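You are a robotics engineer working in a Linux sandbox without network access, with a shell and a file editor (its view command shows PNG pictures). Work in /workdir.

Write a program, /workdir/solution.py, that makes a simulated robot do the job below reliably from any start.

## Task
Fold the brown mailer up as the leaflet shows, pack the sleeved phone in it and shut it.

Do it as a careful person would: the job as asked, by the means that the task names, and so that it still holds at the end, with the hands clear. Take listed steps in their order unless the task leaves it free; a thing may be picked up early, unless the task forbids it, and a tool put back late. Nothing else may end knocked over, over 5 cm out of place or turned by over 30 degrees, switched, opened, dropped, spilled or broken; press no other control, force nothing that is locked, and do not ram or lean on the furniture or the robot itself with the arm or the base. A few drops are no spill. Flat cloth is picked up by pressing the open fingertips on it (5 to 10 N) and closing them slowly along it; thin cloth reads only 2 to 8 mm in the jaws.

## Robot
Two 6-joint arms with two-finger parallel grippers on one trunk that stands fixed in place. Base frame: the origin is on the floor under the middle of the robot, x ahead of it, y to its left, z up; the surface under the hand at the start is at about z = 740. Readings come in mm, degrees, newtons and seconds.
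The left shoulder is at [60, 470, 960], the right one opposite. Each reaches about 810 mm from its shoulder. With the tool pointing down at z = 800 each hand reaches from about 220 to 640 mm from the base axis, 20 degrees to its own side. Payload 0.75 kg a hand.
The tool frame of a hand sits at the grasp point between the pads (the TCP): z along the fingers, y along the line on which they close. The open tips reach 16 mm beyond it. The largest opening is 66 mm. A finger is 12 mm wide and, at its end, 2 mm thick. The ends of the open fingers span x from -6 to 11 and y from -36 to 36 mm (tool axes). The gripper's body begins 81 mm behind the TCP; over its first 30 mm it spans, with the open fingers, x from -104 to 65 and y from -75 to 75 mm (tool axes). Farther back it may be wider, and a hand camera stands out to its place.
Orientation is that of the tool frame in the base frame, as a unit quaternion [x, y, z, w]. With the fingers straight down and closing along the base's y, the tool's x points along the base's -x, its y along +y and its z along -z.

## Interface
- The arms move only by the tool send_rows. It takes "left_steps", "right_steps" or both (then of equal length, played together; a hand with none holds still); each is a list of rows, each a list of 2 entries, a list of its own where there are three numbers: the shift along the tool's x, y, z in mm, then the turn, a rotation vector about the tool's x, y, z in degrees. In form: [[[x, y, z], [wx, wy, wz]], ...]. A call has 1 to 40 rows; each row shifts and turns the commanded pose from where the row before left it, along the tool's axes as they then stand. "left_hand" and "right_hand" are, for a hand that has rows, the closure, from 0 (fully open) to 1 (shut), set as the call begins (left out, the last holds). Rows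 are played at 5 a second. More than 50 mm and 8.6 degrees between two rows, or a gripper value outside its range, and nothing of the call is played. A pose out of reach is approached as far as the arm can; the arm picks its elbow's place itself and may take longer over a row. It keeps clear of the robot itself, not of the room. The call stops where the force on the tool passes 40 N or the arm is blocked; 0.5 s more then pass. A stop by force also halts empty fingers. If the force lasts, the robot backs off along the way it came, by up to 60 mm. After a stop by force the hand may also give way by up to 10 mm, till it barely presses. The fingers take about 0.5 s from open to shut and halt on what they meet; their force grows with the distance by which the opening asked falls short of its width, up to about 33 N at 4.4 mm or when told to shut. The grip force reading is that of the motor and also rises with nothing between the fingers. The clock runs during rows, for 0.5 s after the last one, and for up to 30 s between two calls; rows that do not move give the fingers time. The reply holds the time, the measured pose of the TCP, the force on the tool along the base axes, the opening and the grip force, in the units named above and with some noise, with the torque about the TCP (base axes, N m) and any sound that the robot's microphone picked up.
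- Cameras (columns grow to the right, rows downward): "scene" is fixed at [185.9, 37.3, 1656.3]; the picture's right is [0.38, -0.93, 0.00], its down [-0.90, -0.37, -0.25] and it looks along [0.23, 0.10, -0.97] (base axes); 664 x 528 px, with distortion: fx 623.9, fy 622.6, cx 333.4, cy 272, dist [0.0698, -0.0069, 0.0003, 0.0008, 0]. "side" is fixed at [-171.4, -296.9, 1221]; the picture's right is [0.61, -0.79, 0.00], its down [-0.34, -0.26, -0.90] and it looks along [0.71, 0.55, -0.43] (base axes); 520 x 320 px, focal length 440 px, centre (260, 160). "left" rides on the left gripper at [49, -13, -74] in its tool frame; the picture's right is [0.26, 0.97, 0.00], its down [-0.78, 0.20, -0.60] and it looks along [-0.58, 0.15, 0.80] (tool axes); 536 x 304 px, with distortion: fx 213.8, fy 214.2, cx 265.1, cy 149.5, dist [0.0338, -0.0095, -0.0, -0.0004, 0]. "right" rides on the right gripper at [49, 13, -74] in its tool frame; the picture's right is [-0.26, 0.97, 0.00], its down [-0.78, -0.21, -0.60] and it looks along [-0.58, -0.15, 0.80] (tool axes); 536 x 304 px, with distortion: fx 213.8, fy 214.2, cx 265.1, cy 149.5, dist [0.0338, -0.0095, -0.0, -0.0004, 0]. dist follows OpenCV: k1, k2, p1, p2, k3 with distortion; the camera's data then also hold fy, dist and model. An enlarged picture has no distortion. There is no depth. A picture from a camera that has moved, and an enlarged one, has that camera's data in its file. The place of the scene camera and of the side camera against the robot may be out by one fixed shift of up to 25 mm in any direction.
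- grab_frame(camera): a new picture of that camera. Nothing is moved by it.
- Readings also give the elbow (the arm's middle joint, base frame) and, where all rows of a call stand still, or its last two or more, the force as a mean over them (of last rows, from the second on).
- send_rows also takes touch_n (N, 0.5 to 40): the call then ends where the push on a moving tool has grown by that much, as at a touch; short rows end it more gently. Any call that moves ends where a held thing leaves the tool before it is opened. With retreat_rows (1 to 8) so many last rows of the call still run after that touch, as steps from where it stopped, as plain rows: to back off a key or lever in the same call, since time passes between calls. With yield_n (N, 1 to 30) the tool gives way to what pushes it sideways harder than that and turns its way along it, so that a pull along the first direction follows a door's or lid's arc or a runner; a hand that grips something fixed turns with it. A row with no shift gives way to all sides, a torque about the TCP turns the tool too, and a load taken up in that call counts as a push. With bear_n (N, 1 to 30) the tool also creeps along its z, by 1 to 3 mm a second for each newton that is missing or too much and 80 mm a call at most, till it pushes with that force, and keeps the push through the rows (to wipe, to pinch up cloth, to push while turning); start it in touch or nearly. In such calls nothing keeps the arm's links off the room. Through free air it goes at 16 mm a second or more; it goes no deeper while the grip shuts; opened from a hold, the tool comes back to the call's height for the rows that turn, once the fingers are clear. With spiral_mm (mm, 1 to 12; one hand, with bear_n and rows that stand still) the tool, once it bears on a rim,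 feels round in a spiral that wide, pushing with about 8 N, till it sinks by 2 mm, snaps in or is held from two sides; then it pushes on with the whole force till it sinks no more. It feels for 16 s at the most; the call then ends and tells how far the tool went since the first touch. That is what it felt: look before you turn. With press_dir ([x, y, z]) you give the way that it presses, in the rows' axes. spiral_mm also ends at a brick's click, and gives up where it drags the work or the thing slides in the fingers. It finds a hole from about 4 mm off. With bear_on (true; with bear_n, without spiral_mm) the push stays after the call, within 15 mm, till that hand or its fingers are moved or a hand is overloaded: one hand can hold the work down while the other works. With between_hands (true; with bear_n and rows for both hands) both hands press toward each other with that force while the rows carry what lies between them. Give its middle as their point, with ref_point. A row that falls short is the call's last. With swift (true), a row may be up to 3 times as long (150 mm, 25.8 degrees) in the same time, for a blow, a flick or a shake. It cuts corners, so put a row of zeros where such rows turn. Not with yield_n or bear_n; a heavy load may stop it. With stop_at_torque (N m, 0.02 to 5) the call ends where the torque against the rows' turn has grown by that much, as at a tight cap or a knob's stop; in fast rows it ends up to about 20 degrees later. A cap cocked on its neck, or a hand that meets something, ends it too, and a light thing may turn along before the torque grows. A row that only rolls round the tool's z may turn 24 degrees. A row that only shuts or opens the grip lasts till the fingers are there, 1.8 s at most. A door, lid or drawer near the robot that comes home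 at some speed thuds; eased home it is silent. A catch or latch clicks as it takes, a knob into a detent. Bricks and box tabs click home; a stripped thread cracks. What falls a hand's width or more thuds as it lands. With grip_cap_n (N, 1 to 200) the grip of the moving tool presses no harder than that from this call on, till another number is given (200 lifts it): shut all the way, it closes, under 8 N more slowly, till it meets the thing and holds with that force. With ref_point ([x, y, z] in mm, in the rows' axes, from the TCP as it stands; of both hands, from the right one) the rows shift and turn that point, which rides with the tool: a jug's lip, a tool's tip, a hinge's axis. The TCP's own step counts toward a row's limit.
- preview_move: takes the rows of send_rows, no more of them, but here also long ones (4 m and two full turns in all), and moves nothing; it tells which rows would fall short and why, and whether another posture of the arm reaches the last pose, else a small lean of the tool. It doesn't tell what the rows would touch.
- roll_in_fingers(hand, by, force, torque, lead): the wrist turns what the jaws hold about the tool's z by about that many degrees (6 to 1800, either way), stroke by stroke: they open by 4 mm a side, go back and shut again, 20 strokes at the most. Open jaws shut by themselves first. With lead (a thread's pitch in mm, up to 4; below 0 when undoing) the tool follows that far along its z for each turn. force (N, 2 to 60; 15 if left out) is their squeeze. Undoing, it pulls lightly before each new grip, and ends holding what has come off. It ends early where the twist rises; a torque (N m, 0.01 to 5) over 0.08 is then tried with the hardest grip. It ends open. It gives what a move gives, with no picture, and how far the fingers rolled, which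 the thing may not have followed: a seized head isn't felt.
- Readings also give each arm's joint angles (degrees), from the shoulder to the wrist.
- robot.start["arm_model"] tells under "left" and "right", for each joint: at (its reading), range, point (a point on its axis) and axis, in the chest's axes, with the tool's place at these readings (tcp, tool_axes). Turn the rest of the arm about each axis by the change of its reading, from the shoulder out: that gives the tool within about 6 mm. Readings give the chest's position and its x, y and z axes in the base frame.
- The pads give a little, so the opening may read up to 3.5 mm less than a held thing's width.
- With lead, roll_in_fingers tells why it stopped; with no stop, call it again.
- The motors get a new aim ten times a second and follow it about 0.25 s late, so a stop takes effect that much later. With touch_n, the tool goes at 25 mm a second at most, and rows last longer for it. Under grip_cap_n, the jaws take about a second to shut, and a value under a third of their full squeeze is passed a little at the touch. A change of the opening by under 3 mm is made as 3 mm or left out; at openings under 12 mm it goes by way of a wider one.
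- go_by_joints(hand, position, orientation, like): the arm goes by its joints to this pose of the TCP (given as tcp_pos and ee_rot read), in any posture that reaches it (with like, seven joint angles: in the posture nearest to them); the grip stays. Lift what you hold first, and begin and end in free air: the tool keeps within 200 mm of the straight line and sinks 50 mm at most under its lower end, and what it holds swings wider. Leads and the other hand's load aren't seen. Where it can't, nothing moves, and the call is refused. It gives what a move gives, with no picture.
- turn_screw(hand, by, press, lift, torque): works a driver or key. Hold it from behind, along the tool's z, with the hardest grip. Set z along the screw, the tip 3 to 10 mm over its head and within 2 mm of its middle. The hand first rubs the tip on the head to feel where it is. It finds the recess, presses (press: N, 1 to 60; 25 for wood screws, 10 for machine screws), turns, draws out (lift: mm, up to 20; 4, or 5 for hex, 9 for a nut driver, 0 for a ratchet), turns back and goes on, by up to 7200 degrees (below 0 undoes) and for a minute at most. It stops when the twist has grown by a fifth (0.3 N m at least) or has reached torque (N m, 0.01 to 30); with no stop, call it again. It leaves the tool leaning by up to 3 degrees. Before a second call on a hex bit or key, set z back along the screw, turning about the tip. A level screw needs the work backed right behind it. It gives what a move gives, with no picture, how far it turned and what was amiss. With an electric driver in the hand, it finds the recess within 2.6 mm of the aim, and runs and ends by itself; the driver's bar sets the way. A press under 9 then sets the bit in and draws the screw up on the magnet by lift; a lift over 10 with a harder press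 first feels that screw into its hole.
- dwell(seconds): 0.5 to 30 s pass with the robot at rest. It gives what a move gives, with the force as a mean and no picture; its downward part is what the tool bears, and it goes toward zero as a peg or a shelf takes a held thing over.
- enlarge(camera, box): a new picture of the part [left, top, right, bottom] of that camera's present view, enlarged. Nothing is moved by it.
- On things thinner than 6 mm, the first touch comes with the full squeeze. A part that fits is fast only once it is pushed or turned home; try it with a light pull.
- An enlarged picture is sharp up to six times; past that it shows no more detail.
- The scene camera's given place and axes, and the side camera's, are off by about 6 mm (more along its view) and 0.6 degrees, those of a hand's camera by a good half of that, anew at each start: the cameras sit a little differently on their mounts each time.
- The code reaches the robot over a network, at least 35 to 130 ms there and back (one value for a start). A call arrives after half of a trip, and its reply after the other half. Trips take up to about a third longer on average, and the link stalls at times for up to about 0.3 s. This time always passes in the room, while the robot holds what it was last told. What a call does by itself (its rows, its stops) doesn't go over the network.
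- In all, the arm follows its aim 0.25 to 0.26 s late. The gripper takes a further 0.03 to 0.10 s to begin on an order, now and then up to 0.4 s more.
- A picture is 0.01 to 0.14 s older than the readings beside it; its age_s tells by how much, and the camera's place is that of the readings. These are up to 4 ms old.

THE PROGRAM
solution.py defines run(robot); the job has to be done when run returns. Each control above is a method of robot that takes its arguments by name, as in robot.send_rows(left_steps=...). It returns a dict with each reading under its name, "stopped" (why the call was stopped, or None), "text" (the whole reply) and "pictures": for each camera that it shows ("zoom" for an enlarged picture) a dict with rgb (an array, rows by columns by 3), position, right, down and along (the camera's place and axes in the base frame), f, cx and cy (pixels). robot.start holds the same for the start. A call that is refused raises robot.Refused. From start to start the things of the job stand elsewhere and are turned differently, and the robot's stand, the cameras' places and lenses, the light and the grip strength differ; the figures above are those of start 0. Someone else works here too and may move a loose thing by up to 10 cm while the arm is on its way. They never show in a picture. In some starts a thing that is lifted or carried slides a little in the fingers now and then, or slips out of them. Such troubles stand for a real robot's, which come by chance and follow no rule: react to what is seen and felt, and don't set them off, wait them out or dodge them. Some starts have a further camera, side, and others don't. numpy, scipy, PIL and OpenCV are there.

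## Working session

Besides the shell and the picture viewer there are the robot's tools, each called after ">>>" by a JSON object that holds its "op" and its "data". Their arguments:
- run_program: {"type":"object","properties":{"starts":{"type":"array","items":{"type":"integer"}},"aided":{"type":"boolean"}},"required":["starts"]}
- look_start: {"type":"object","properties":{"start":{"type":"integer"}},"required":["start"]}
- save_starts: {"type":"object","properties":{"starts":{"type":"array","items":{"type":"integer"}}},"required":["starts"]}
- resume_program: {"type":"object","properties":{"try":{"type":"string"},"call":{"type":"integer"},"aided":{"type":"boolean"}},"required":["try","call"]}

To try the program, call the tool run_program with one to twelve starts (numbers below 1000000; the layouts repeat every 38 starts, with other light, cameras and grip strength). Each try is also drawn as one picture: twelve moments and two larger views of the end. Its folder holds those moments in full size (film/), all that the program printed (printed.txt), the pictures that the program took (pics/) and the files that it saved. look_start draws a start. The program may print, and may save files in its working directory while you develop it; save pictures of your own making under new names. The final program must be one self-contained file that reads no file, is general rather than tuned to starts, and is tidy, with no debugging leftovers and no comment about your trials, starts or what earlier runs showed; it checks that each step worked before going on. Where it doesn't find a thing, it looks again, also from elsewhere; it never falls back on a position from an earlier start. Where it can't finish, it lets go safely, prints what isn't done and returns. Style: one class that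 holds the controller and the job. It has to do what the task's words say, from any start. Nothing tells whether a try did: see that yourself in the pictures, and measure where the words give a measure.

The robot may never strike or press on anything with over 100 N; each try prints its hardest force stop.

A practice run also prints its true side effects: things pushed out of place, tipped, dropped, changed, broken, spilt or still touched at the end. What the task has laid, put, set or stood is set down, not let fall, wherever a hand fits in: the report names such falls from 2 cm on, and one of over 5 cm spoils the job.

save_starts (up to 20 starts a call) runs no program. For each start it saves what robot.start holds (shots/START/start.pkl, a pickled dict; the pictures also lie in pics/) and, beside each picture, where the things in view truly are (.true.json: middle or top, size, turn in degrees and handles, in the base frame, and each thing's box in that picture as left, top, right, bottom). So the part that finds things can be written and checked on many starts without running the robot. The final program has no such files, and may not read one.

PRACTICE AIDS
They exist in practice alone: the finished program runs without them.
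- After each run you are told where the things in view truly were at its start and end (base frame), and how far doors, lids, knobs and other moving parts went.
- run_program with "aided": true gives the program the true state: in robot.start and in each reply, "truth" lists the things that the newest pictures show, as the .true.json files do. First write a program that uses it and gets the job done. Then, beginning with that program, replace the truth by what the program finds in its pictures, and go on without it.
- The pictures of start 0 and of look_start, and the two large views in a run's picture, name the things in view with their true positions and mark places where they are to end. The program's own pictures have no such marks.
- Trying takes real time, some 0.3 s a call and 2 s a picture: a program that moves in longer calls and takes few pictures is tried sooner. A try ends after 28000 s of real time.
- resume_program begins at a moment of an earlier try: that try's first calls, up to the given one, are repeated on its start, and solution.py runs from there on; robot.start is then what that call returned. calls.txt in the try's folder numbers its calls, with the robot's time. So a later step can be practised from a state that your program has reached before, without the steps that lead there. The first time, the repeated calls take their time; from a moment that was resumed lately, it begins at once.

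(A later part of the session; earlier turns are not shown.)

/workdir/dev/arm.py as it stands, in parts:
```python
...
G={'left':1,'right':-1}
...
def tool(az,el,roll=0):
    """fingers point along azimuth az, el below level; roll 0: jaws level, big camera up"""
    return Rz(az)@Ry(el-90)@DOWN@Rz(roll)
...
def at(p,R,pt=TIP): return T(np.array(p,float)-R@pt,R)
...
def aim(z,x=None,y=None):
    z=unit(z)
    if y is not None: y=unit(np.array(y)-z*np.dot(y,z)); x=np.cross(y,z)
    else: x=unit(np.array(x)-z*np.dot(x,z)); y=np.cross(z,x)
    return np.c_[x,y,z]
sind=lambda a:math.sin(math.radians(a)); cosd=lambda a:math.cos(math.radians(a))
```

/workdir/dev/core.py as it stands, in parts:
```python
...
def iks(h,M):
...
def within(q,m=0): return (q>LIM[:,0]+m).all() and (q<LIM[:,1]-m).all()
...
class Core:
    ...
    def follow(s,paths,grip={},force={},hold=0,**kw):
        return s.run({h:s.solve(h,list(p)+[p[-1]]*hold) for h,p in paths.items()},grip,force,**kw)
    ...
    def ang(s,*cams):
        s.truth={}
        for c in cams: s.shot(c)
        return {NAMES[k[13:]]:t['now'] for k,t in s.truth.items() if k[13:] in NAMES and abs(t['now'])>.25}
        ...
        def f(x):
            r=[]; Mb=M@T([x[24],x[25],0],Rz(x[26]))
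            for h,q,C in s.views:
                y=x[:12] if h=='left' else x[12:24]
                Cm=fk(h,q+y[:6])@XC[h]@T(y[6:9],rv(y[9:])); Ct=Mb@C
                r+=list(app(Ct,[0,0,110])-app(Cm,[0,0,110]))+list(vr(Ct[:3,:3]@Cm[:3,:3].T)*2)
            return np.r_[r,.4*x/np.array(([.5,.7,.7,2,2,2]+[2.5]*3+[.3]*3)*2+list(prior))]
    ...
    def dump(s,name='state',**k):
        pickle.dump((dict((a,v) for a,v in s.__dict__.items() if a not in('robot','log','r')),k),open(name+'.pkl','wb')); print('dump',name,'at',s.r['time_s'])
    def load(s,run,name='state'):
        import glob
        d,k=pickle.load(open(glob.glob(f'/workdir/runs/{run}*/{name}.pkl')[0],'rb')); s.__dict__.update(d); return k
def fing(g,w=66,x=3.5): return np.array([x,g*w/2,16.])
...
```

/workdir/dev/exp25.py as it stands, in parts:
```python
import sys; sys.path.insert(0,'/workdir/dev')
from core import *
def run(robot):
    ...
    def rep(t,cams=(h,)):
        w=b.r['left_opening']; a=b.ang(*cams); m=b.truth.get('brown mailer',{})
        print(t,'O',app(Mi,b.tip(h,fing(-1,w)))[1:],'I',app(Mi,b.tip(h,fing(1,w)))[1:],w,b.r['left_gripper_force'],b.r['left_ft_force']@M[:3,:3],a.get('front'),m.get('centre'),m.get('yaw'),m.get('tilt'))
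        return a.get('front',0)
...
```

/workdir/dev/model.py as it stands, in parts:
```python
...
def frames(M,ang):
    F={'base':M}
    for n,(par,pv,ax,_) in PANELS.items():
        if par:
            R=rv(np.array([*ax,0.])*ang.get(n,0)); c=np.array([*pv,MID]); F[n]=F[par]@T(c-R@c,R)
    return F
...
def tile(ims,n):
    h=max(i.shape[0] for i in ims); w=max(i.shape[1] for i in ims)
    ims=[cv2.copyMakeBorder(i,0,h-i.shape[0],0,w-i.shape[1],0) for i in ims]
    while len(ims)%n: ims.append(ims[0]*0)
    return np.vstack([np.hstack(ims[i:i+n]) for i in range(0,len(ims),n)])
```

>>> {"op": "resume_program", "data": {"try": "025_start25", "call": 53, "aided": true}}

```text
start 25: the program ran to its end; ended at 216 s after 48 calls; force stops 0; side effects: return box is still touched; picture: runs/030_start25/film.png
truly, at the start (base frame, mm): brown mailer middle [374.0, 25.0, 741.0], turned -91.0 degrees; sleeved phone middle [375.0, -280.0, 756.0], turned -137.0 degrees; brown mailer inside top [378.0, 25.0, 743.0], turned -91.0 degrees; brown mailer right inner wall middle [370.0, -142.0, 741.0], turned to 0.0 degrees (shut 90.0, open 0.0); brown mailer right wall top middle [371.0, -117.0, 741.0], turned to 0.0 degrees (shut 90.0, open 0.0); blue parts tray middle [375.0, -280.0, 745.0], turned -137.0 degrees; brown mailer right outer wall middle [371.0, -91.0, 741.0], turned to 0.0 degrees (shut 90.0, open 0.0); brown mailer right front ear middle [296.0, -86.0, 741.0], turned to -0.0 degrees (shut 90.0, open 0.0); brown mailer right back ear middle [446.0, -90.0, 741.0], turned to 0.0 degrees (shut 90.0, open 0.0); brown mailer front wall middle [298.0, 27.0, 741.0], turned to 0.0 degrees (shut 90.0, open 0.0); brown mailer left front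 ear middle [301.0, 140.0, 741.0], turned to -0.0 degrees (shut 90.0, open 0.0); brown mailer left outer wall middle [377.0, 141.0, 741.0], turned to 0.0 degrees (shut 90.0, open 0.0); brown mailer left wall top middle [377.0, 167.0, 741.0], turned to 0.0 degrees (shut 90.0, open 0.0); brown mailer right lid wing middle [525.0, -76.0, 741.0], turned to 0.0 degrees (shut 90.0, open 0.0); brown mailer left inner wall middle [378.0, 192.0, 741.0], turned to 0.0 degrees (shut 90.0, open 0.0); brown mailer back wall middle [451.0, 23.0, 741.0], turned to -0.0 degrees (shut 90.0, open 0.0)
truly, at the end (base frame, mm): brown mailer middle [383.0, 20.0, 741.0], turned -93.0 degrees; sleeved phone middle [375.0, -281.0, 756.0], turned -137.0 degrees; brown mailer inside top [387.0, 20.0, 743.0], turned -93.0 degrees; brown mailer front wall middle [324.0, 24.0, 763.0], turned to 78.5 degrees (shut 90.0, open 0.0); brown mailer back wall middle [459.0, 16.0, 742.0], turned to 0.1 degrees (shut 90.0, open 0.0); brown mailer right outer wall middle [377.0, -95.0, 742.0], turned to 0.1 degrees (shut 90.0, open 0.0); brown mailer left front ear middle [329.0, 136.0, 762.0], turned to -4.8 degrees (shut 90.0, open 0.0); brown mailer right back ear middle [452.0, -97.0, 742.0], turned to 0.0 degrees (shut 90.0, open 0.0); brown mailer right front ear middle [317.0, -89.0, 762.0], turned to -4.8 degrees (shut 90.0, open 0.0); brown mailer right wall top middle [375.0, -121.0, 742.0], turned to 0.1 degrees (shut 90.0, open 0.0); brown mailer left outer wall middle [389.0, 136.0, 742.0], turned to 0.2 degrees (shut 90.0, open 0.0); brown mailer lid middle [534.0, 12.0, 742.0], turned to -0.1 degrees (shut 90.0, open 0.0); brown mailer left back ear middle [464.0, 129.0, 742.0], turned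 to 0.2 degrees (shut 90.0, open 0.0); brown mailer right inner wall middle [374.0, -147.0, 742.0], turned to 0.0 degrees (shut 90.0, open 0.0); brown mailer left wall top middle [390.0, 162.0, 742.0], turned to -0.0 degrees (shut 90.0, open 0.0); brown mailer right lid wing middle [531.0, -86.0, 742.0], turned to 0.0 degrees (shut 90.0, open 0.0)
truly, parts that move: brown mailer right inner wall turns from 90 (shut) to 0 (open) degrees: 0 at the start, 0 to 0.1 on the way, 0 at the end; brown mailer right wall top turns from 90 (shut) to 0 (open) degrees: 0 at the start, 0 to 0.1 on the way, 0.1 at the end; brown mailer right outer wall turns from 90 (shut) to 0 (open) degrees: 0 at the start, 0 to 0.6 on the way, 0.1 at the end; brown mailer right front ear turns from 90 (shut) to 0 (open) degrees: -0 at the start, -16.1 to -0 on the way, -4.8 at the end; brown mailer right back ear turns from 90 (shut) to 0 (open) degrees: 0 at the start, 0 to 0 on the way, 0 at the end; brown mailer front wall turns from 90 (shut) to 0 (open) degrees: 0 at the start, 0 to 142.4 on the way, 78.5 at the end; brown mailer left front ear turns from 90 (shut) to 0 (open) degrees: -0 at the start, -16.1 to 0.1 on the way, -4.8 at the end; brown mailer left outer wall turns from 90 (shut) to 0 (open) degrees: 0 at the start, 0 to 0.5 on the way, 0.2 at the end
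under 99.2 [ -18.9 -104.8    2.1] [-9.  -8.7  5.9] [-1.2  0.5 16.9] {'front': 6.7, 'outerR': 0.6} [375.0, 23.0, 741.0] -91.0
lifted 102.5 [ -21.1 -100.4   18.4] [ 0.8 -4.4 -8.4] [-2.3  1.3 16.6] {'front': 25.8, 'outerR': 0.3} [376.0, 23.0, 742.0] -91.0
90 106.0 [-19.1 -54.6  41.2] [-5.1 -8.5  1.9] [ 1.1  3.3 16.2] {'front': 91.2, 'outerL': 0.5} [383.0, 20.0, 741.0] -93.0
  back 109.4 [-20.2 -88.8  22.9] [1.5 2.  2.6] [ 1.3  3.3 18.1] {'front': 46.0, 'outerL': 0.5} [383.0, 20.0, 741.0] -93.0
90 113.0 [-22.8 -53.6  37. ] [-7.8 -8.8 -0.2] [ 3.5  2.  17.1] {'front': 92.5, 'outerL': 0.5} [383.0, 20.0, 741.0] -93.0
  back 116.5 [-19.2 -87.9  22.7] [1.9 2.1 2.2] [ 3.2  1.7 18.6] {'front': 49.1, 'outerL': 0.5} [383.0, 20.0, 741.0] -93.0
90 120.0 [-22.5 -54.4  36.9] [-6.4 -9.3 -1.4] [ 2.8  2.  17.4] {'front': 91.6, 'outerL': 0.5} [383.0, 20.0, 741.0] -93.0
  back 123.4 [-19.8 -88.   23.5] [2.1 0.4 2.1] [ 3.6  1.5 17.7] {'front': 50.5, 'outerL': 0.4} [383.0, 20.0, 741.0] -93.0
90 126.9 [-22.4 -52.4  37.3] [-8.9 -7.8  0.8] [ 2.5  2.  17.6] {'front': 98.3, 'outerL': 0.4} [383.0, 20.0, 741.0] -93.0
  back 140.9 [-17.6 -87.7  22.5] [1.3 1.1 2.7] [ 3.7  1.9 17.3] {'front': 52.7, 'outerL': 0.4} [383.0, 20.0, 741.0] -93.0
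90 144.4 [-21.8 -53.3  36.2] [-6.6 -7.5 -0.4] [ 1.3  2.9 16.7] {'front': 99.2, 'outerL': 0.4} [383.0, 20.0, 741.0] -93.0
  back 178.4 [-18.3 -88.   22.4] [1.8 1.2 3.1] [ 2.   2.  18.8] {'front': 57.9, 'outerL': 0.4} [383.0, 20.0, 741.0] -93.0
90 181.9 [-22.3 -52.7  36.4] [-6.8 -8.3  0.3] [ 1.9  2.  17. ] {'front': 94.3, 'outerL': 0.4} [383.0, 20.0, 741.0] -93.0
  back 185.4 [-18.2 -88.3  23.5] [2.1 0.8 2.5] [ 1.4  2.  17.5] {'front': 57.9, 'outerL': 0.4} [383.0, 20.0, 741.0] -93.0
115 189.8 [-21.  -39.1  32.6] [-6.7 -9.5  1.2] [ 1.9  3.3 16.8] {'front': 118.4, 'outerL': 0.4} [383.0, 20.0, 741.0] -93.0
  back 194.3 [-17.9 -88.5  23.4] [2.1 0.5 2.9] [ 1.3  3.1 17.6] {'front': 63.8, 'outerL': 0.4} [383.0, 20.0, 741.0] -93.0
dump state at 194.3
130 199.6 [-22.1 -33.   26.3] [-6.7 -9.9  3.2] [ 1.8  2.3 19.5] {'front': 132.8} [383.0, 20.0, 741.0] -93.0
  back 204.6 [-18.8 -89.5  23.4] [-0.6 -0.6  1.9] [ 3.7  1.9 17.2] {'front': 71.9} [383.0, 20.0, 741.0] -93.0
145 210.3 [-21.8 -29.6  21.9] [-13.  -14.8  11.1] [ 3.3  3.8 17.2] {'front': 142.4, 'fearL': -16.1, 'fearR': -16.1} [383.0, 20.0, 741.0] -93.0
  back 215.9 [-18.1 -89.1  22.7] [ 1.1 -0.7  2. ] [ 3.4  2.2 18.5] {'front': 78.5, 'fearL': -4.8, 'fearR': -4.8} [383.0, 20.0, 741.0] -93.0
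```

```bash
cd /workdir; grep -n "19[3-5]\.[0-9]" runs/030_start25/calls.txt | cut -c1-150; cat > solution.py <<'E'
import sys; sys.path.insert(0,'/workdir/dev')
from core import *
def run(robot):
    b=Core(robot); k=b.load('030'); M=T([376,23,740],Rz(-91)); P=lambda x,y,z:app(M,[x,y,z]); D=lambda *v:M[:3,:3]@np.array(v,float); h='left'
    z=np.array([cosd(62)*.707,cosd(62)*.707,-sind(62)]); R=aim(D(*z),x=D(-1,1,0)); f=fing(-1,66,-2); X=-20; b.fpt[h]=f
    def rep(t,cams=(h,)):
        a=b.ang(*cams); m=b.truth.get('brown mailer',{})
        print(t,b.r['time_s'],b.r['left_ft_force']@M[:3,:3],a,m.get('centre'),m.get('yaw'))
        return a.get('front',0)
    dz=1.8
    L=lambda y,z:at(P(X,y,z+dz),R,f)
    arc=lambda t,r,o=1.4:(-54-r*cosd(t)-o*sind(t),1.4+r*sind(t)-o*cosd(t))
    path=lambda t:L(*arc(t,37+max(0,50-t)*.2,1.4+max(0,60-t)*.05)); F=lambda t:D(0,sind(t),cosd(t))*6
    prev=35
    for top,wait in ((125,15),(125,15),(125,30),(125,60),(125,120),(125,240)):
        b.follow({h:[path(t) for t in np.arange(prev,top+1,5)]},hold=2,force={h:F(top)})
        while wait>0: b.r=robot.dwell(seconds=min(30,wait)); wait-=30
        rep(top); prev=55
        b.follow({h:[path(t) for t in np.arange(top,prev-5,-5)]},hold=2,force={h:[0,0,0]}); rep('  back')
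    for i in range(4): b.r=robot.dwell(seconds=30); rep('rest')
    b.dump()
E
```

```text
92:92 194.3 s send_rows
93:93 194.4 s grab_frame
```

>>> {"op": "resume_program", "data": {"try": "030_start25", "call": 93, "aided": true}}

```text
start 25: the program ran to its end; ended at 856 s after 49 calls; force stops 0; side effects: return box is still touched; picture: runs/031_start25/film.png
truly, at the start (base frame, mm): brown mailer middle [374.0, 25.0, 741.0], turned -91.0 degrees; sleeved phone middle [375.0, -280.0, 756.0], turned -137.0 degrees; brown mailer inside top [378.0, 25.0, 743.0], turned -91.0 degrees; brown mailer right inner wall middle [370.0, -142.0, 741.0], turned to 0.0 degrees (shut 90.0, open 0.0); brown mailer right wall top middle [371.0, -117.0, 741.0], turned to 0.0 degrees (shut 90.0, open 0.0); blue parts tray middle [375.0, -280.0, 745.0], turned -137.0 degrees; brown mailer right outer wall middle [371.0, -91.0, 741.0], turned to 0.0 degrees (shut 90.0, open 0.0); brown mailer right front ear middle [296.0, -86.0, 741.0], turned to -0.0 degrees (shut 90.0, open 0.0); brown mailer right back ear middle [446.0, -90.0, 741.0], turned to 0.0 degrees (shut 90.0, open 0.0); brown mailer front wall middle [298.0, 27.0, 741.0], turned to 0.0 degrees (shut 90.0, open 0.0); brown mailer left front ear middle [301.0, 140.0, 741.0], turned to -0.0 degrees (shut 90.0, open 0.0); brown mailer left outer wall middle [377.0, 141.0, 741.0], turned to 0.0 degrees (shut 90.0, open 0.0); brown mailer left wall top middle [377.0, 167.0, 741.0], turned to 0.0 degrees (shut 90.0, open 0.0); brown mailer right lid wing middle [525.0, -76.0, 741.0], turned to 0.0 degrees (shut 90.0, open 0.0); brown mailer left inner wall middle [378.0, 192.0, 741.0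], turned to 0.0 degrees (shut 90.0, open 0.0); brown mailer back wall middle [451.0, 23.0, 741.0], turned to -0.0 degrees (shut 90.0, open 0.0)
truly, at the end (base frame, mm): brown mailer middle [382.0, 21.0, 741.0], turned -93.0 degrees; sleeved phone middle [375.0, -281.0, 756.0], turned -137.0 degrees; brown mailer inside top [386.0, 21.0, 743.0], turned -93.0 degrees; brown mailer front wall middle [324.0, 25.0, 763.0], turned to 79.7 degrees (shut 90.0, open 0.0); brown mailer back wall middle [458.0, 17.0, 741.0], turned to 0.0 degrees (shut 90.0, open 0.0); brown mailer right outer wall middle [375.0, -95.0, 742.0], turned to 0.0 degrees (shut 90.0, open 0.0); brown mailer left front ear middle [331.0, 137.0, 762.0], turned to -0.1 degrees (shut 90.0, open 0.0); brown mailer right back ear middle [450.0, -96.0, 742.0], turned to 0.0 degrees (shut 90.0, open 0.0); brown mailer right front ear middle [317.0, -88.0, 762.0], turned to -0.1 degrees (shut 90.0, open 0.0); brown mailer right wall top middle [373.0, -120.0, 742.0], turned to -0.0 degrees (shut 90.0, open 0.0); brown mailer left outer wall middle [388.0, 137.0, 742.0], turned to 0.1 degrees (shut 90.0, open 0.0); brown mailer lid middle [533.0, 12.0, 742.0], turned to -0.0 degrees (shut 90.0, open 0.0); brown mailer left back ear middle [463.0, 129.0, 742.0], turned to 0.1 degrees (shut 90.0, open 0.0); brown mailer right inner wall middle [372.0, -146.0, 742.0], turned to -0.0 degrees (shut 90.0, open 0.0); brown mailer left wall top middle [390.0, 163.0, 742.0], turned to -0.1 degrees (shut 90.0, open 0.0); brown mailer right lid wing middle [529.0, -86.0, 742.0], turned to -0.0 degrees (shut 90.0, open 0.0)
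truly, parts that move: brown mailer right inner wall turns from 90 (shut) to 0 (open) degrees: 0 at the start, 0 to 0.1 on the way, -0 at the end; brown mailer right wall top turns from 90 (shut) to 0 (open) degrees: 0 at the start, 0 to 0.1 on the way, -0 at the end; brown mailer right outer wall turns from 90 (shut) to 0 (open) degrees: 0 at the start, 0 to 0.6 on the way, 0 at the end; brown mailer right front ear turns from 90 (shut) to 0 (open) degrees: -0 at the start, -0.1 to -0 on the way, -0.1 at the end; brown mailer right back ear turns from 90 (shut) to 0 (open) degrees: 0 at the start, 0 to 0 on the way, 0 at the end; brown mailer front wall turns from 90 (shut) to 0 (open) degrees: 0 at the start, 0 to 134.1 on the way, 79.7 at the end; brown mailer left front ear turns from 90 (shut) to 0 (open) degrees: -0 at the start, -0.2 to 0.1 on the way, -0.1 at the end; brown mailer left outer wall turns from 90 (shut) to 0 (open) degrees: 0 at the start, 0 to 0.5 on the way, 0.1 at the end
125 214.9 [-2.5 -6.1  2.7] {'front': 131.3, 'outerL': 0.3} [383.0, 20.0, 741.0] -93.0
  back 219.0 [1.3 1.  2.3] {'front': 77.7, 'outerL': 0.3} [383.0, 20.0, 741.0] -93.0
125 238.7 [-2.6 -4.7  3.1] {'front': 131.5, 'outerL': 0.3} [383.0, 21.0, 741.0] -93.0
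  back 242.7 [2.1 0.8 2.7] {'front': 78.0, 'outerL': 0.3} [383.0, 21.0, 741.0] -93.0
125 277.4 [-2.7 -3.5  2.7] {'front': 132.8} [383.0, 21.0, 741.0] -93.0
  back 281.5 [1.7 1.6 2. ] {'front': 78.9} [383.0, 21.0, 741.0] -93.0
125 346.7 [-1.3 -3.2  2.6] {'front': 133.6} [383.0, 21.0, 741.0] -93.0
  back 350.8 [1.9 1.  2.7] {'front': 79.5} [383.0, 21.0, 741.0] -93.0
125 477.1 [ 0.1 -2.5  2. ] {'front': 134.1} [383.0, 21.0, 741.0] -93.0
  back 481.1 [2.2 1.7 2.5] {'front': 79.8} [383.0, 21.0, 741.0] -93.0
125 729.7 [-0.4 -2.8  1.8] {'front': 133.6} [383.0, 21.0, 741.0] -93.0
  back 733.8 [1.6 1.5 2.3] {'front': 79.8} [383.0, 21.0, 741.0] -93.0
rest 764.4 [-0.9 -0.2  1.2] {'front': 79.8} [382.0, 21.0, 741.0] -93.0
rest 795.0 [-0.9 -0.1 -0.3] {'front': 79.7} [382.0, 21.0, 741.0] -93.0
rest 825.7 [0.1 0.6 0.2] {'front': 79.7} [382.0, 21.0, 741.0] -93.0
rest 856.3 [-0.6  0.9 -0.4] {'front': 79.7} [382.0, 21.0, 741.0] -93.0
dump state at 856.3
```

```bash
cd /workdir
cat dev/geom.py; cat dev/t_lay.py; cat dev/pnp.py; cat dev/exp15_survey.py
```

```text
import json,numpy as np,collections
acc=collections.defaultdict(list)
for s in range(38):
    T={}
    for c in ['scene','side','left','right']:
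        try:
            for t in json.load(open(f'shots/{s}/pics/000_{c}.true.json'))['things']: T[t['name']]=t
        except Exception as e: pass
    m=T['brown mailer']; a=np.radians(m['yaw']); R=np.array([[np.cos(a),-np.sin(a),0],[np.sin(a),np.cos(a),0],[0,0,1]])
    c=np.array(m['centre']); c[2]=740
    for n,t in T.items():
        if n.startswith('brown mailer '):
            for k in ['centre','pivot','top']:
                if k in t: acc[n[13:],k].append(R.T@(np.array(t[k])-c))
            if 'handles' in t: acc[n[13:],'handle'].append(R.T@(np.array(t['handles'][0])-c))
            if 'axis' in t: acc[n[13:],'axis'].append(R.T@np.array(t['axis']))
for k in sorted(acc): print(k,len(acc[k]),np.round(np.mean(acc[k],0),1),np.round(np.std(acc[k],0),1))
from core import *
import json
ims=[]
for i in range(38):
    s=pickle.load(open(f'/workdir/shots/{i}/start.pkl','rb')); pic=s['pictures']['scene']
    im=ortho(pic,T([0,0,740],Rz(-90)),(-520,520),(100,760),res=3.3)[...,::-1].copy()
    px=lambda x,y:(int((520-y)/3.3),int((760-x)/3.3))
    cv2.line(im,px(100,0),px(760,0),(0,0,255)); cv2.line(im,px(350,520),px(350,-520),(0,0,255))
    cv2.putText(im,str(i),(3,15),0,.6,(0,255,255),2); ims.append(im)
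cv2.imwrite('/workdir/v.png',tile(ims,6))
from model import *
from scipy.ndimage import map_coordinates, gaussian_filter
def flat_edges(step=3.):
    res=4; im=np.zeros((400*res,440*res),np.uint8)
    px=lambda P:(np.array(P)+[220,130])*res
    for n,(_,_,_,o) in PANELS.items(): cv2.fillPoly(im,[np.round(px(o)*16).astype(np.int32)],1,8,4)
    P=[];N=[]
    for n,(_,_,_,o) in PANELS.items():
        o=np.array(o,float); ar=np.sum(o[:,0]*np.roll(o[:,1],-1)-o[:,1]*np.roll(o[:,0],-1))
        for a,b in zip(o,np.roll(o,-1,0)):
            L=np.linalg.norm(b-a)
            if L<4: continue
            t=(b-a)/L; nn=np.array([t[1],-t[0]])*np.sign(ar); k=max(1,int(L/step))
            for i in range(k):
                p=a+(b-a)*(i+.5)/k
                if all(im[int(px(p+nn*d)[1]),int(px(p+nn*d)[0])]==0 for d in (1,3,6)): P.append([*p,2.8]); N.append([*nn,0])
    return np.array(P),np.array(N)
EP,EN=flat_edges()
def cam_T(pic): 
    R=np.c_[pic['right'],pic['down'],pic['along']]; U,_,V=np.linalg.svd(R); return T(pic['position'],U@V)
def with_T(pic,C): return dict(pic,position=C[:3,3],right=C[:3,0],down=C[:3,1],along=C[:3,2])
def pnp(pic,M,C=None,spans=(25,15,8,4,3,3)):
    rgb=gaussian_filter(pic['rgb'].astype(np.float32),(.6,.6,0)); S=rgb.sum(2)
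    br=(rgb[...,0]-rgb[...,1])/(S+30); card=(rgb[...,0]-rgb[...,2]*.3-rgb[...,1]*.7)
    H,W=S.shape; C=cam_T(pic) if C is None else C; P=app(M,EP); Pn=app(M,EP+EN*.5)
    Tn=app(M,EP+np.cross(EN,[0,0,1])*.5)
    for span in spans:
        q=with_T(pic,C); uv=project(q,P); t=project(q,Tn)-uv; n=np.c_[t[:,1],-t[:,0]]; n/=np.linalg.norm(n,axis=1)[:,None]; n*=np.sign(((project(q,Pn)-uv)*n).sum(1))[:,None]
        d=(P-C[:3,3])@C[:3,:3]
        ok=(d[:,2]>20)&(np.hypot(d[:,0],d[:,1])<1.5*d[:,2])&(uv[:,0]>3)&(uv[:,0]<W-3)&(uv[:,1]>3)&(uv[:,1]<H-3)
        s=np.arange(-span-4,span+4.01,.5); xy=uv[ok,None]+n[ok,None]*s[None,:,None]-.5
        g=lambda im:map_coordinates(im,[xy[...,1],xy[...,0]],order=1,mode='nearest')
        c=g(card); b=g(br); br_in=b[:,:-16]; br_out=b[:,16:]; grad=(c[:,6:-10]-c[:,10:-6])*((br_in>.035)&(br_out<-.03))
        k=grad.argmax(1); good=grad.max(1)>8; i=np.arange(len(k)); kk=np.clip(k,1,grad.shape[1]-2)
        a0,a1,a2=grad[i,kk-1],grad[i,kk],grad[i,kk+1]; off=s[8:-8][k]+.5*np.clip(.5*(a0-a2)/np.minimum(a0-2*a1+a2,-1e-6),-.5,.5)
        idx=np.nonzero(ok)[0][good]; tgt=uv[idx]+n[idx]*off[good,None]
        if len(idx)<20: return None,0,9
        for it in range(4):
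            f=lambda x:((project(with_T(pic,C@T(x[:3],rv(x[3:]))),P[idx])-tgt)*n[idx]).sum(1)
            r=f(np.zeros(6)); J=np.stack([(f(np.eye(6)[j]*.01)-r)/.01 for j in range(6)],1)
            w=1/(1+(r/(span/5))**2); x=-np.linalg.solve(J.T@(J*w[:,None])+np.diag([.003]*3+[.03]*3),J.T@(w*r)); C=C@T(x[:3],rv(x[3:]))
    return C,len(idx),np.median(abs(r))
import sys; sys.path.insert(0,'/workdir/dev')
from core import *
def run(robot):
    b=Core(robot); M=b.box(); P=lambda x,y,z:app(M,[x,y,z])
    park={h:T([300,G[h]*330,960],tool(-G[h]*40,75)) for h in SIDES}
    for h in SIDES: b.jump(h,park[h])
    for h in SIDES:
        g=G[h]
        for x,y,az,el,roll,d in [(60,60,40,90,0,200),(70,20,50,85,-90,200),(60,0,0,70,0,200),(70,40,60,65,-50,200),(90,20,100,65,-30,200),(70,20,90,65,40,200),(50,20,50,70,110,200)]:
            b.swing(**{h:look_pose(h,P(-g*x,y,0),-g*az,el,g*roll,d)},hold=3); print(b.view(h,M),b.tip(h)-app(b.want(h),TIP),np.round(b.qm(h)-b.q[h],2).tolist(),b.dir[h])
        b.swing(**{h:park[h]})
    M=b.adjust(M,(.3,.3,.3))
    print(M[:3,3],vr(M[:3,:3]))
    b.dump(M=M,park=park)
```

```bash
cd /workdir/dev; python3 t_lay.py
```

```text
(no output)
```

View /workdir/v.png

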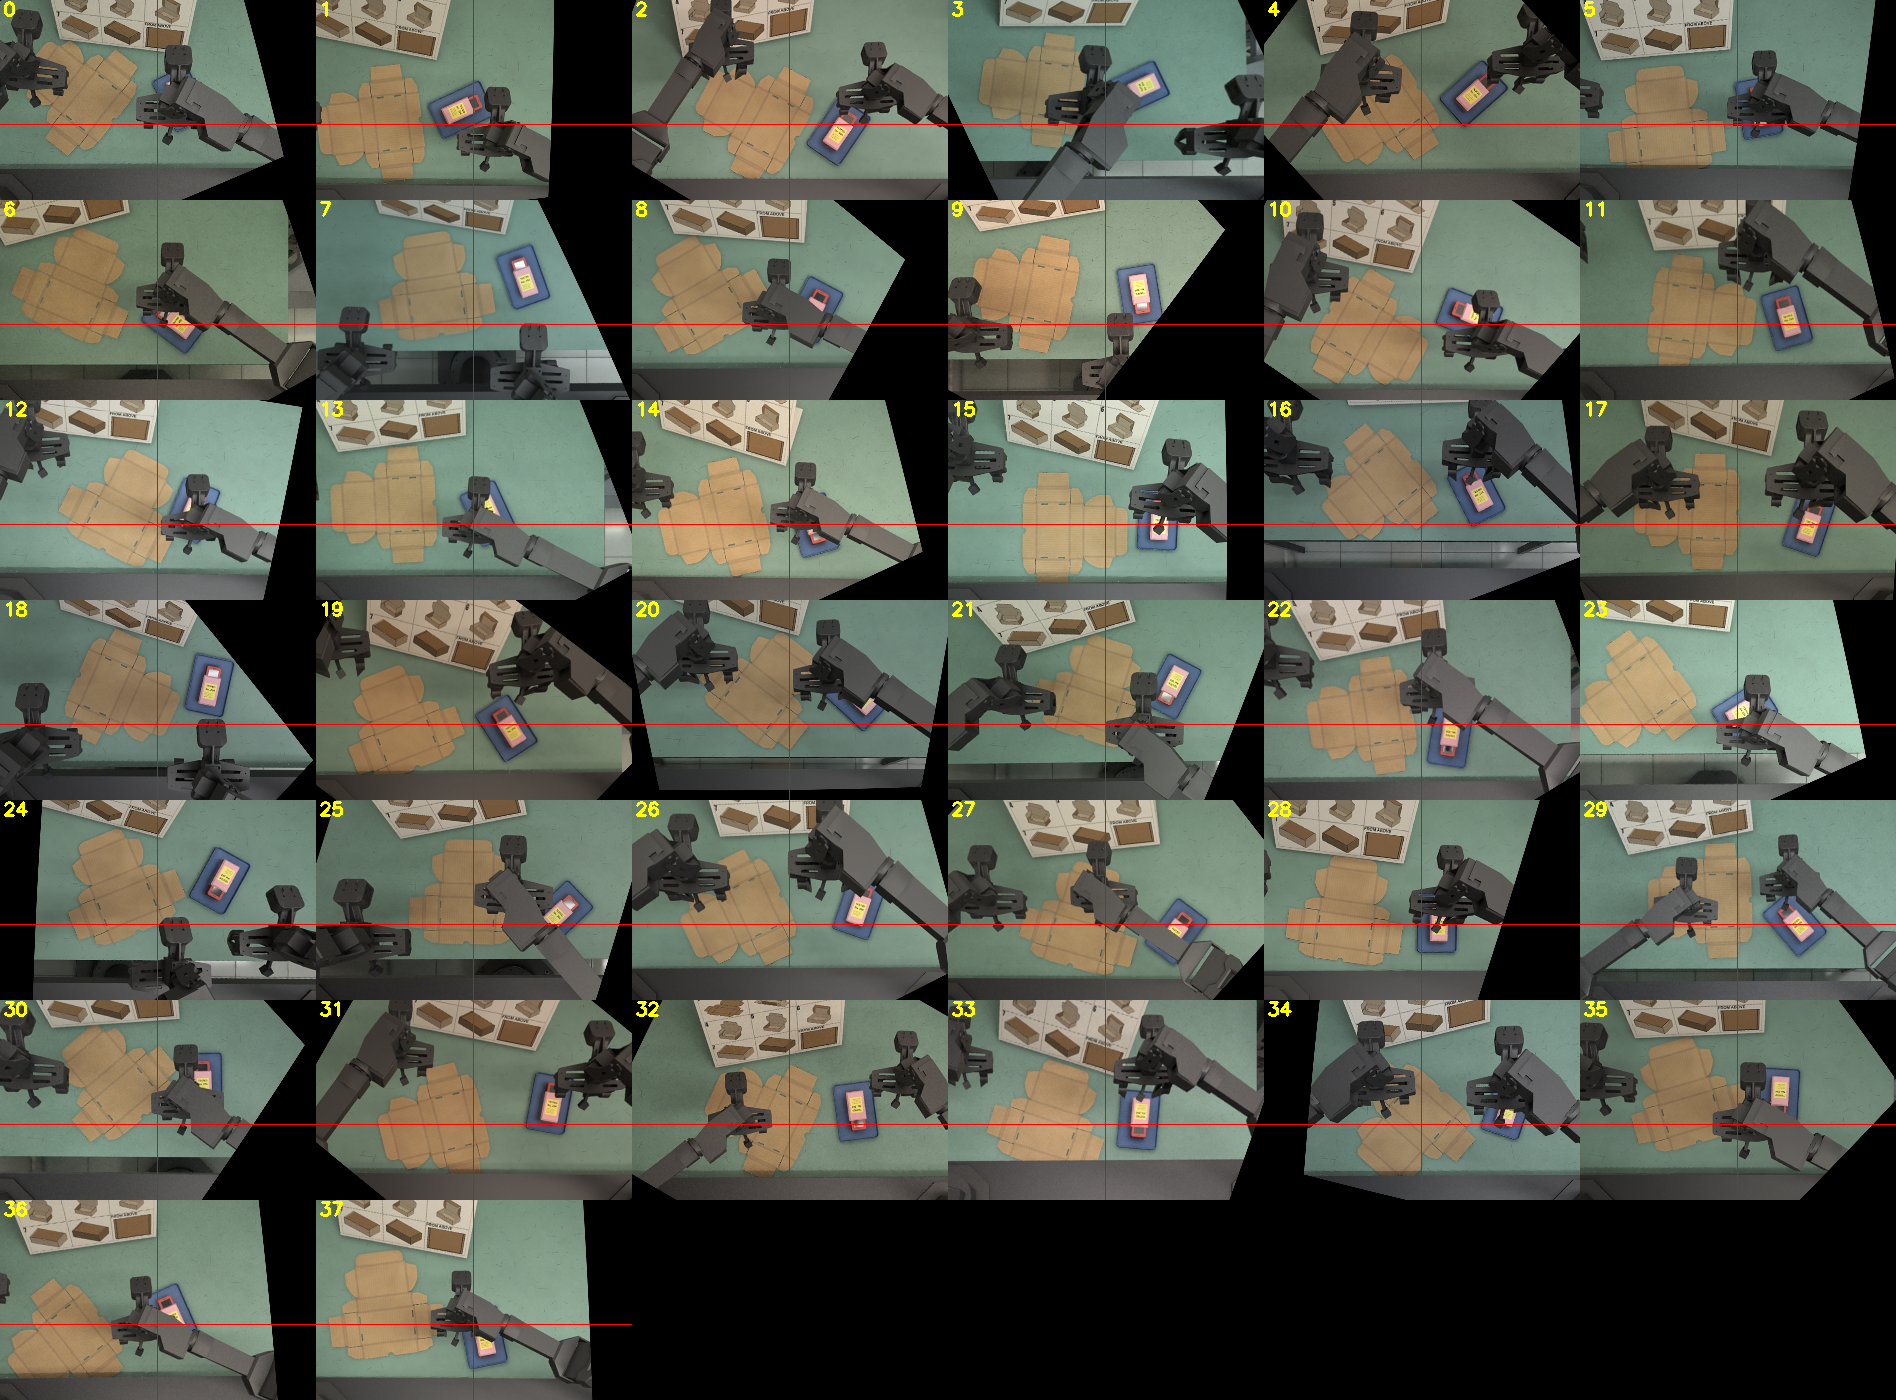

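```bash
cd /workdir; python3 -c "
import cv2,sys
sys.path.insert(0,'dev')
from model import tile
ims=[cv2.imread(f'shots/{s}/pics/000_side.png') for s in (0,7,10,15,16,19,25,32,33)]
cv2.imwrite('v.png',tile(ims,3))"
```

```text
(no output)
```

View /workdir/v.png

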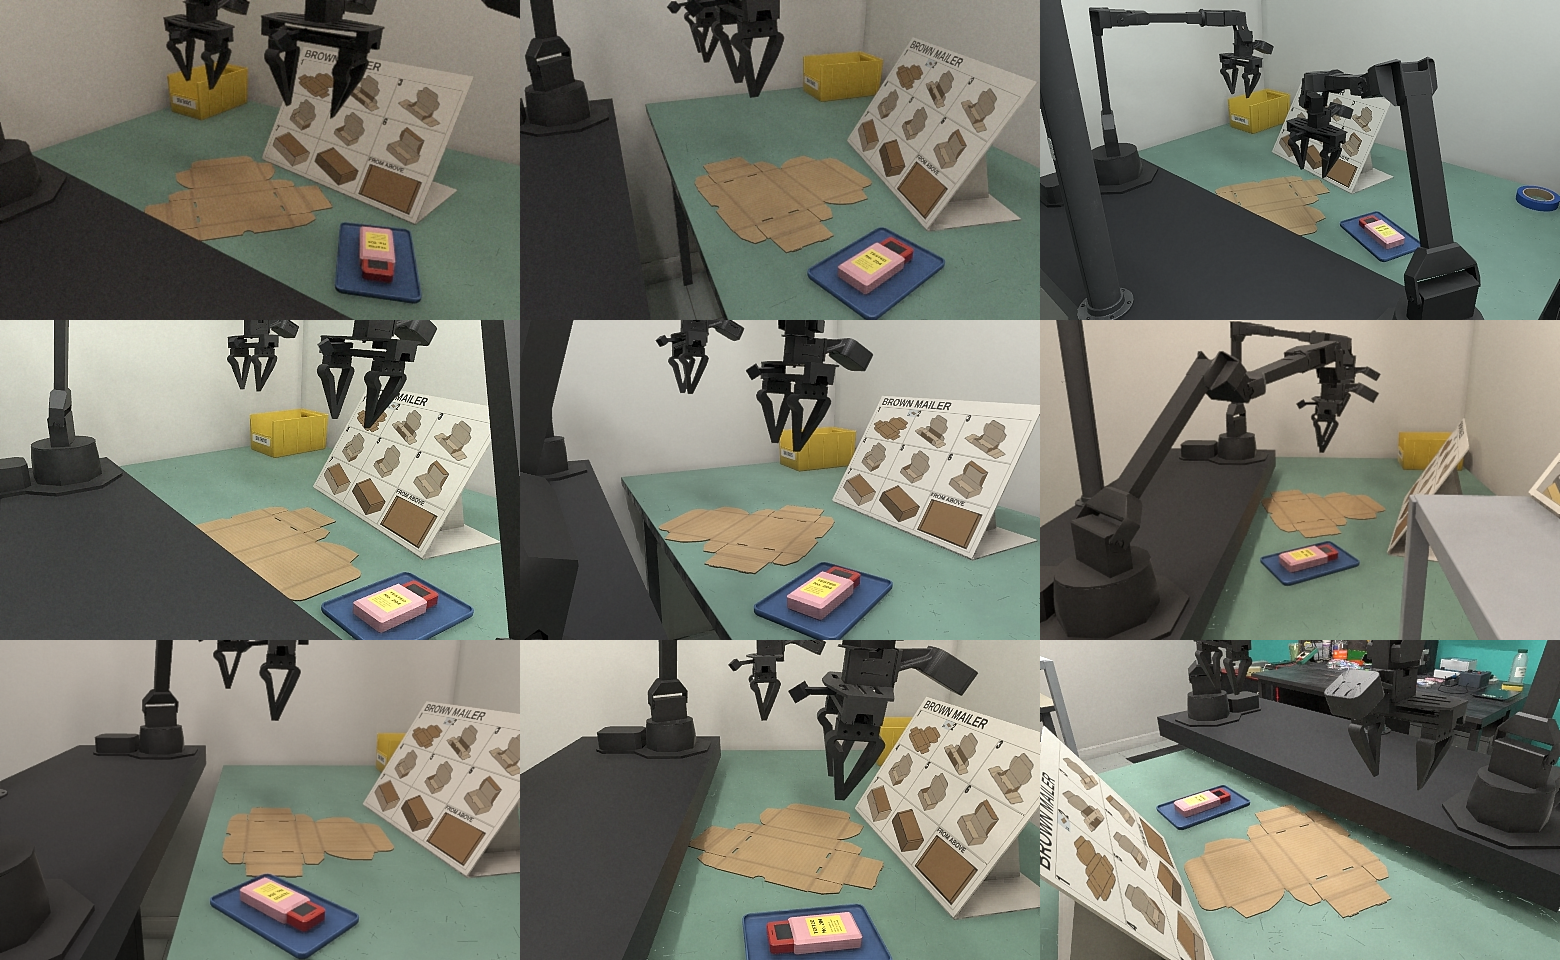

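```bash
cd /workdir
cat > dev/chk.py <<'E'
from core import *
from scipy.spatial import cKDTree
def _loft(secs,step):
    P=[]
    for (s0,*a),(s1,*b) in zip(secs,secs[1:]):
        for t in np.linspace(0,1,max(2,int((s1-s0)/step)+1)):
            x0,x1,y0,y1=np.array(a)*(1-t)+np.array(b)*t; z=16-(s0+(s1-s0)*t)
            xs=np.linspace(x0,x1,max(2,int((x1-x0)/step)+1)); ys=np.linspace(y0,y1,max(2,int((y1-y0)/step)+1))
            P+=[(x,y,z) for i,x in enumerate(xs) for j,y in enumerate(ys) if t in(0,1) or i in(0,len(xs)-1) or j in(0,len(ys)-1)]
    return np.array(P)
FING=_loft([(0,-2.5,9.5,0,2),(52,-20,17,3.2,25),(80,-30,22,5,31),(97,-30,25,5,31)],4)
def _body(g):
    return np.vstack([_loft(s,9) for s in ([(97,-35,25,-75,75),(125,-35,25,-75,75)],[(125,-30,30,-30,30),(216,-30,30,-30,30)],[(105,-104,-60,-23,23),(160,-104,-60,-23,23)],
      [(130,-60,-30,-15,15),(170,-60,-30,-15,15)],[(90,42,65,-13*g-12,-13*g+12),(115,25,65,-13*g-12,-13*g+12)])])
BODY={h:_body(G[h]) for h in SIDES}
def fingers(w): return np.vstack([FING+[0,w/2,0],(FING+[0,w/2,0])*[1,-1,1]])
def poly_dist(P,o):
    a=np.array(o,float); b=np.roll(a,-1,0); e=b-a; keep=(e*e).sum(1)>1e-9; a=a[keep]; e=e[keep]; b=b[keep]
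    d=P[:,None,:2]-a; t=np.clip((d*e).sum(2)/(e*e).sum(1),0,1); r=np.linalg.norm(d-t[...,None]*e,axis=2).min(1)
    y=P[:,None,1]; ins=(((a[:,1]>y)!=(b[:,1]>y))&(d[...,0]<e[:,0]*d[...,1]/np.where(e[:,1]==0,1e-9,e[:,1]))).sum(1)%2==1
    return np.hypot(np.where(ins,0,r),np.maximum(0,abs(P[:,2]-1.4)-1.4))
def panels_dist(P,F,skip=(),far=40):
    best=(far,None)
    for n,(_,_,_,o) in PANELS.items():
        if n in skip: continue
        L=app(inv(F[n]),P); o=np.array(o); m=(abs(L[:,2])<best[0]+3)&(L[:,:2]>o.min(0)-best[0]).all(1)&(L[:,:2]<o.max(0)+best[0]).all(1)
        if m.any():
            d=poly_dist(L[m],o).min()
            if d<best[0]: best=(d,n)
    return best
def armpts(h,q):
    F=fk(h,q,True); return np.vstack([np.linspace(F[2][:3,3],F[4][:3,3],16)])
def report(h,M,w,box,ang,skip=(),q0=None):
    """clearances of fingers (not the last 6 mm), body; joints"""
    F=frames(box,ang); f=fingers(w); f=app(M,f[f[:,2]<10]); b=app(M,BODY[h])
    try: S=[q for q in iks(h,M) if within(q)]
    except Short: S=[]
    q=min(S,key=lambda q:abs(q[3]) if q0 is None else abs(q-q0).sum()) if S else None
    if q is not None: b=np.vstack([b,armpts(h,q)-[0,0,25]])
    A=np.vstack([f,b]); slab=np.hypot(np.maximum(0,A[:,0]-170),np.maximum(0,np.maximum(A[:,2]-833,785-A[:,2]))).min()
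    return dict(f=panels_dist(f,F,tuple(skip)+('base',)),b=panels_dist(b,F),tab=b[:,2].min()-740,slab=slab,q=q)
def between(Ml,wl,Mr,wr):
    a=app(Ml,np.vstack([fingers(wl),BODY['left']])); b=app(Mr,np.vstack([fingers(wr),BODY['right']]))
    return cKDTree(a).query(b)[0].min()
def show(r): return f"fing {r['f'][0]:.0f} {r['f'][1]} body {r['b'][0]:.0f} {r['b'][1]} tab {r['tab']:.0f} slab {r['slab']:.0f} q {None if r['q'] is None else np.round(r['q']).astype(int).tolist()}"
E
cat > dev/t1.py <<'E'
from chk import *
for xc in (315,380):
    B=T([xc,0,740]); P=lambda *p:app(B,p); print('xc',xc)
    for el,roll in((45,0),(55,180),(40,0)):
        H=at(P(0,5,2.8),tool(-90,el,roll),[9.5 if roll==0 else -2.5,0,16]); print('hold',el,roll,show(report('left',H,66,B,{})))
        for t,e in ((0,62),(45,60),(90,52),(145,45)):
            for r in (90,-90):
                R=tool(90,e,r); g=-np.sign(R[2,1]); M=at(P(-20,-54-42*cosd(t)-1.4*sind(t),1.4+42*sind(t)-1.4*cosd(t)),R,fing(g,20))
                if el==45 or r==90: print('  ',t,r,show(report('right',M,20,B,{'front':t},['front'])) if el==45 else '',round(between(H,66,M,20)))
E
cd dev; python3 t1.py
```

```text
xc 315
hold 45 0 fing 29 back body 24 lid tab 27 slab 70 q [51, 40, 105, -82, -26, 52]
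   0 90 fing 40 None body 40 None tab 55 slab 64 q [50, 31, 116, 59, 21, -4] 73
   0 -90 fing 40 None body 40 None tab 55 slab 17 q [51, 30, 117, 61, 20, 175] 73
   45 90 fing 40 None body 40 None tab 82 slab 67 q [50, 27, 115, 55, 23, 1] 59
   45 -90 fing 40 None body 40 None tab 82 slab 28 q [51, 27, 116, -124, -22, 1] 59
   90 90 fing 40 None body 40 None tab 80 slab 69 q [51, 28, 115, 75, 24, -17] 49
   90 -90 fing 40 None body 40 None tab 80 slab 31 q [51, 27, 116, 77, 23, 162] 50
   145 90 fing 40 None body 40 None tab 49 slab 64 q [52, 34, 112, -82, -26, 142] 17
   145 -90 fing 40 None body 40 None tab 49 slab 17 q [53, 34, 113, -80, -26, -40] 17
hold 55 180 fing 29 back body 28 lid tab 31 slab 70 q [53, 40, 101, 64, 22, 86]
   0 90  69
   45 90  69
   90 90  52
   145 90  17
hold 40 0 fing 26 back body 15 lid tab 18 slab 70 q [50, 41, 107, -71, -31, 40]
   0 90  74
   45 90  70
   90 90  54
   145 90  20
xc 380
hold 45 0 fing 29 back body 24 lid tab 27 slab 135 q [45, 45, 94, 80, 31, -114]
   0 90 fing 40 None body 40 None tab 55 slab 128 q [43, 36, 105, 48, 28, 2] 73
   0 -90 fing 40 None body 40 None tab 55 slab 82 q [44, 35, 106, -131, -27, 1] 73
   45 90 fing 40 None body 40 None tab 82 slab 130 q [43, 33, 104, 47, 30, 5] 59
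   45 -90 fing 40 None body 40 None tab 82 slab 85 q [44, 32, 106, -132, -29, 4] 59
   90 90 fing 40 None body 40 None tab 80 slab 132 q [44, 33, 104, 63, 30, -9] 49
   90 -90 fing 40 None body 40 None tab 80 slab 86 q [44, 33, 105, 64, 29, 170] 50
   145 90 fing 40 None body 40 None tab 49 slab 129 q [45, 39, 101, 81, 30, -25] 17
   145 -90 fing 40 None body 40 None tab 49 slab 82 q [46, 39, 102, 83, 30, 153] 17
hold 55 180 fing 29 back body 28 lid tab 31 slab 135 q [47, 45, 89, 53, 29, 93]
   0 90  69
   45 90  69
   90 90  52
   145 90  17
hold 40 0 fing 26 back body 15 lid tab 18 slab 135 q [44, 46, 96, -88, -34, 54]
   0 90  74
   45 90  70
   90 90  54
   145 90  20
```

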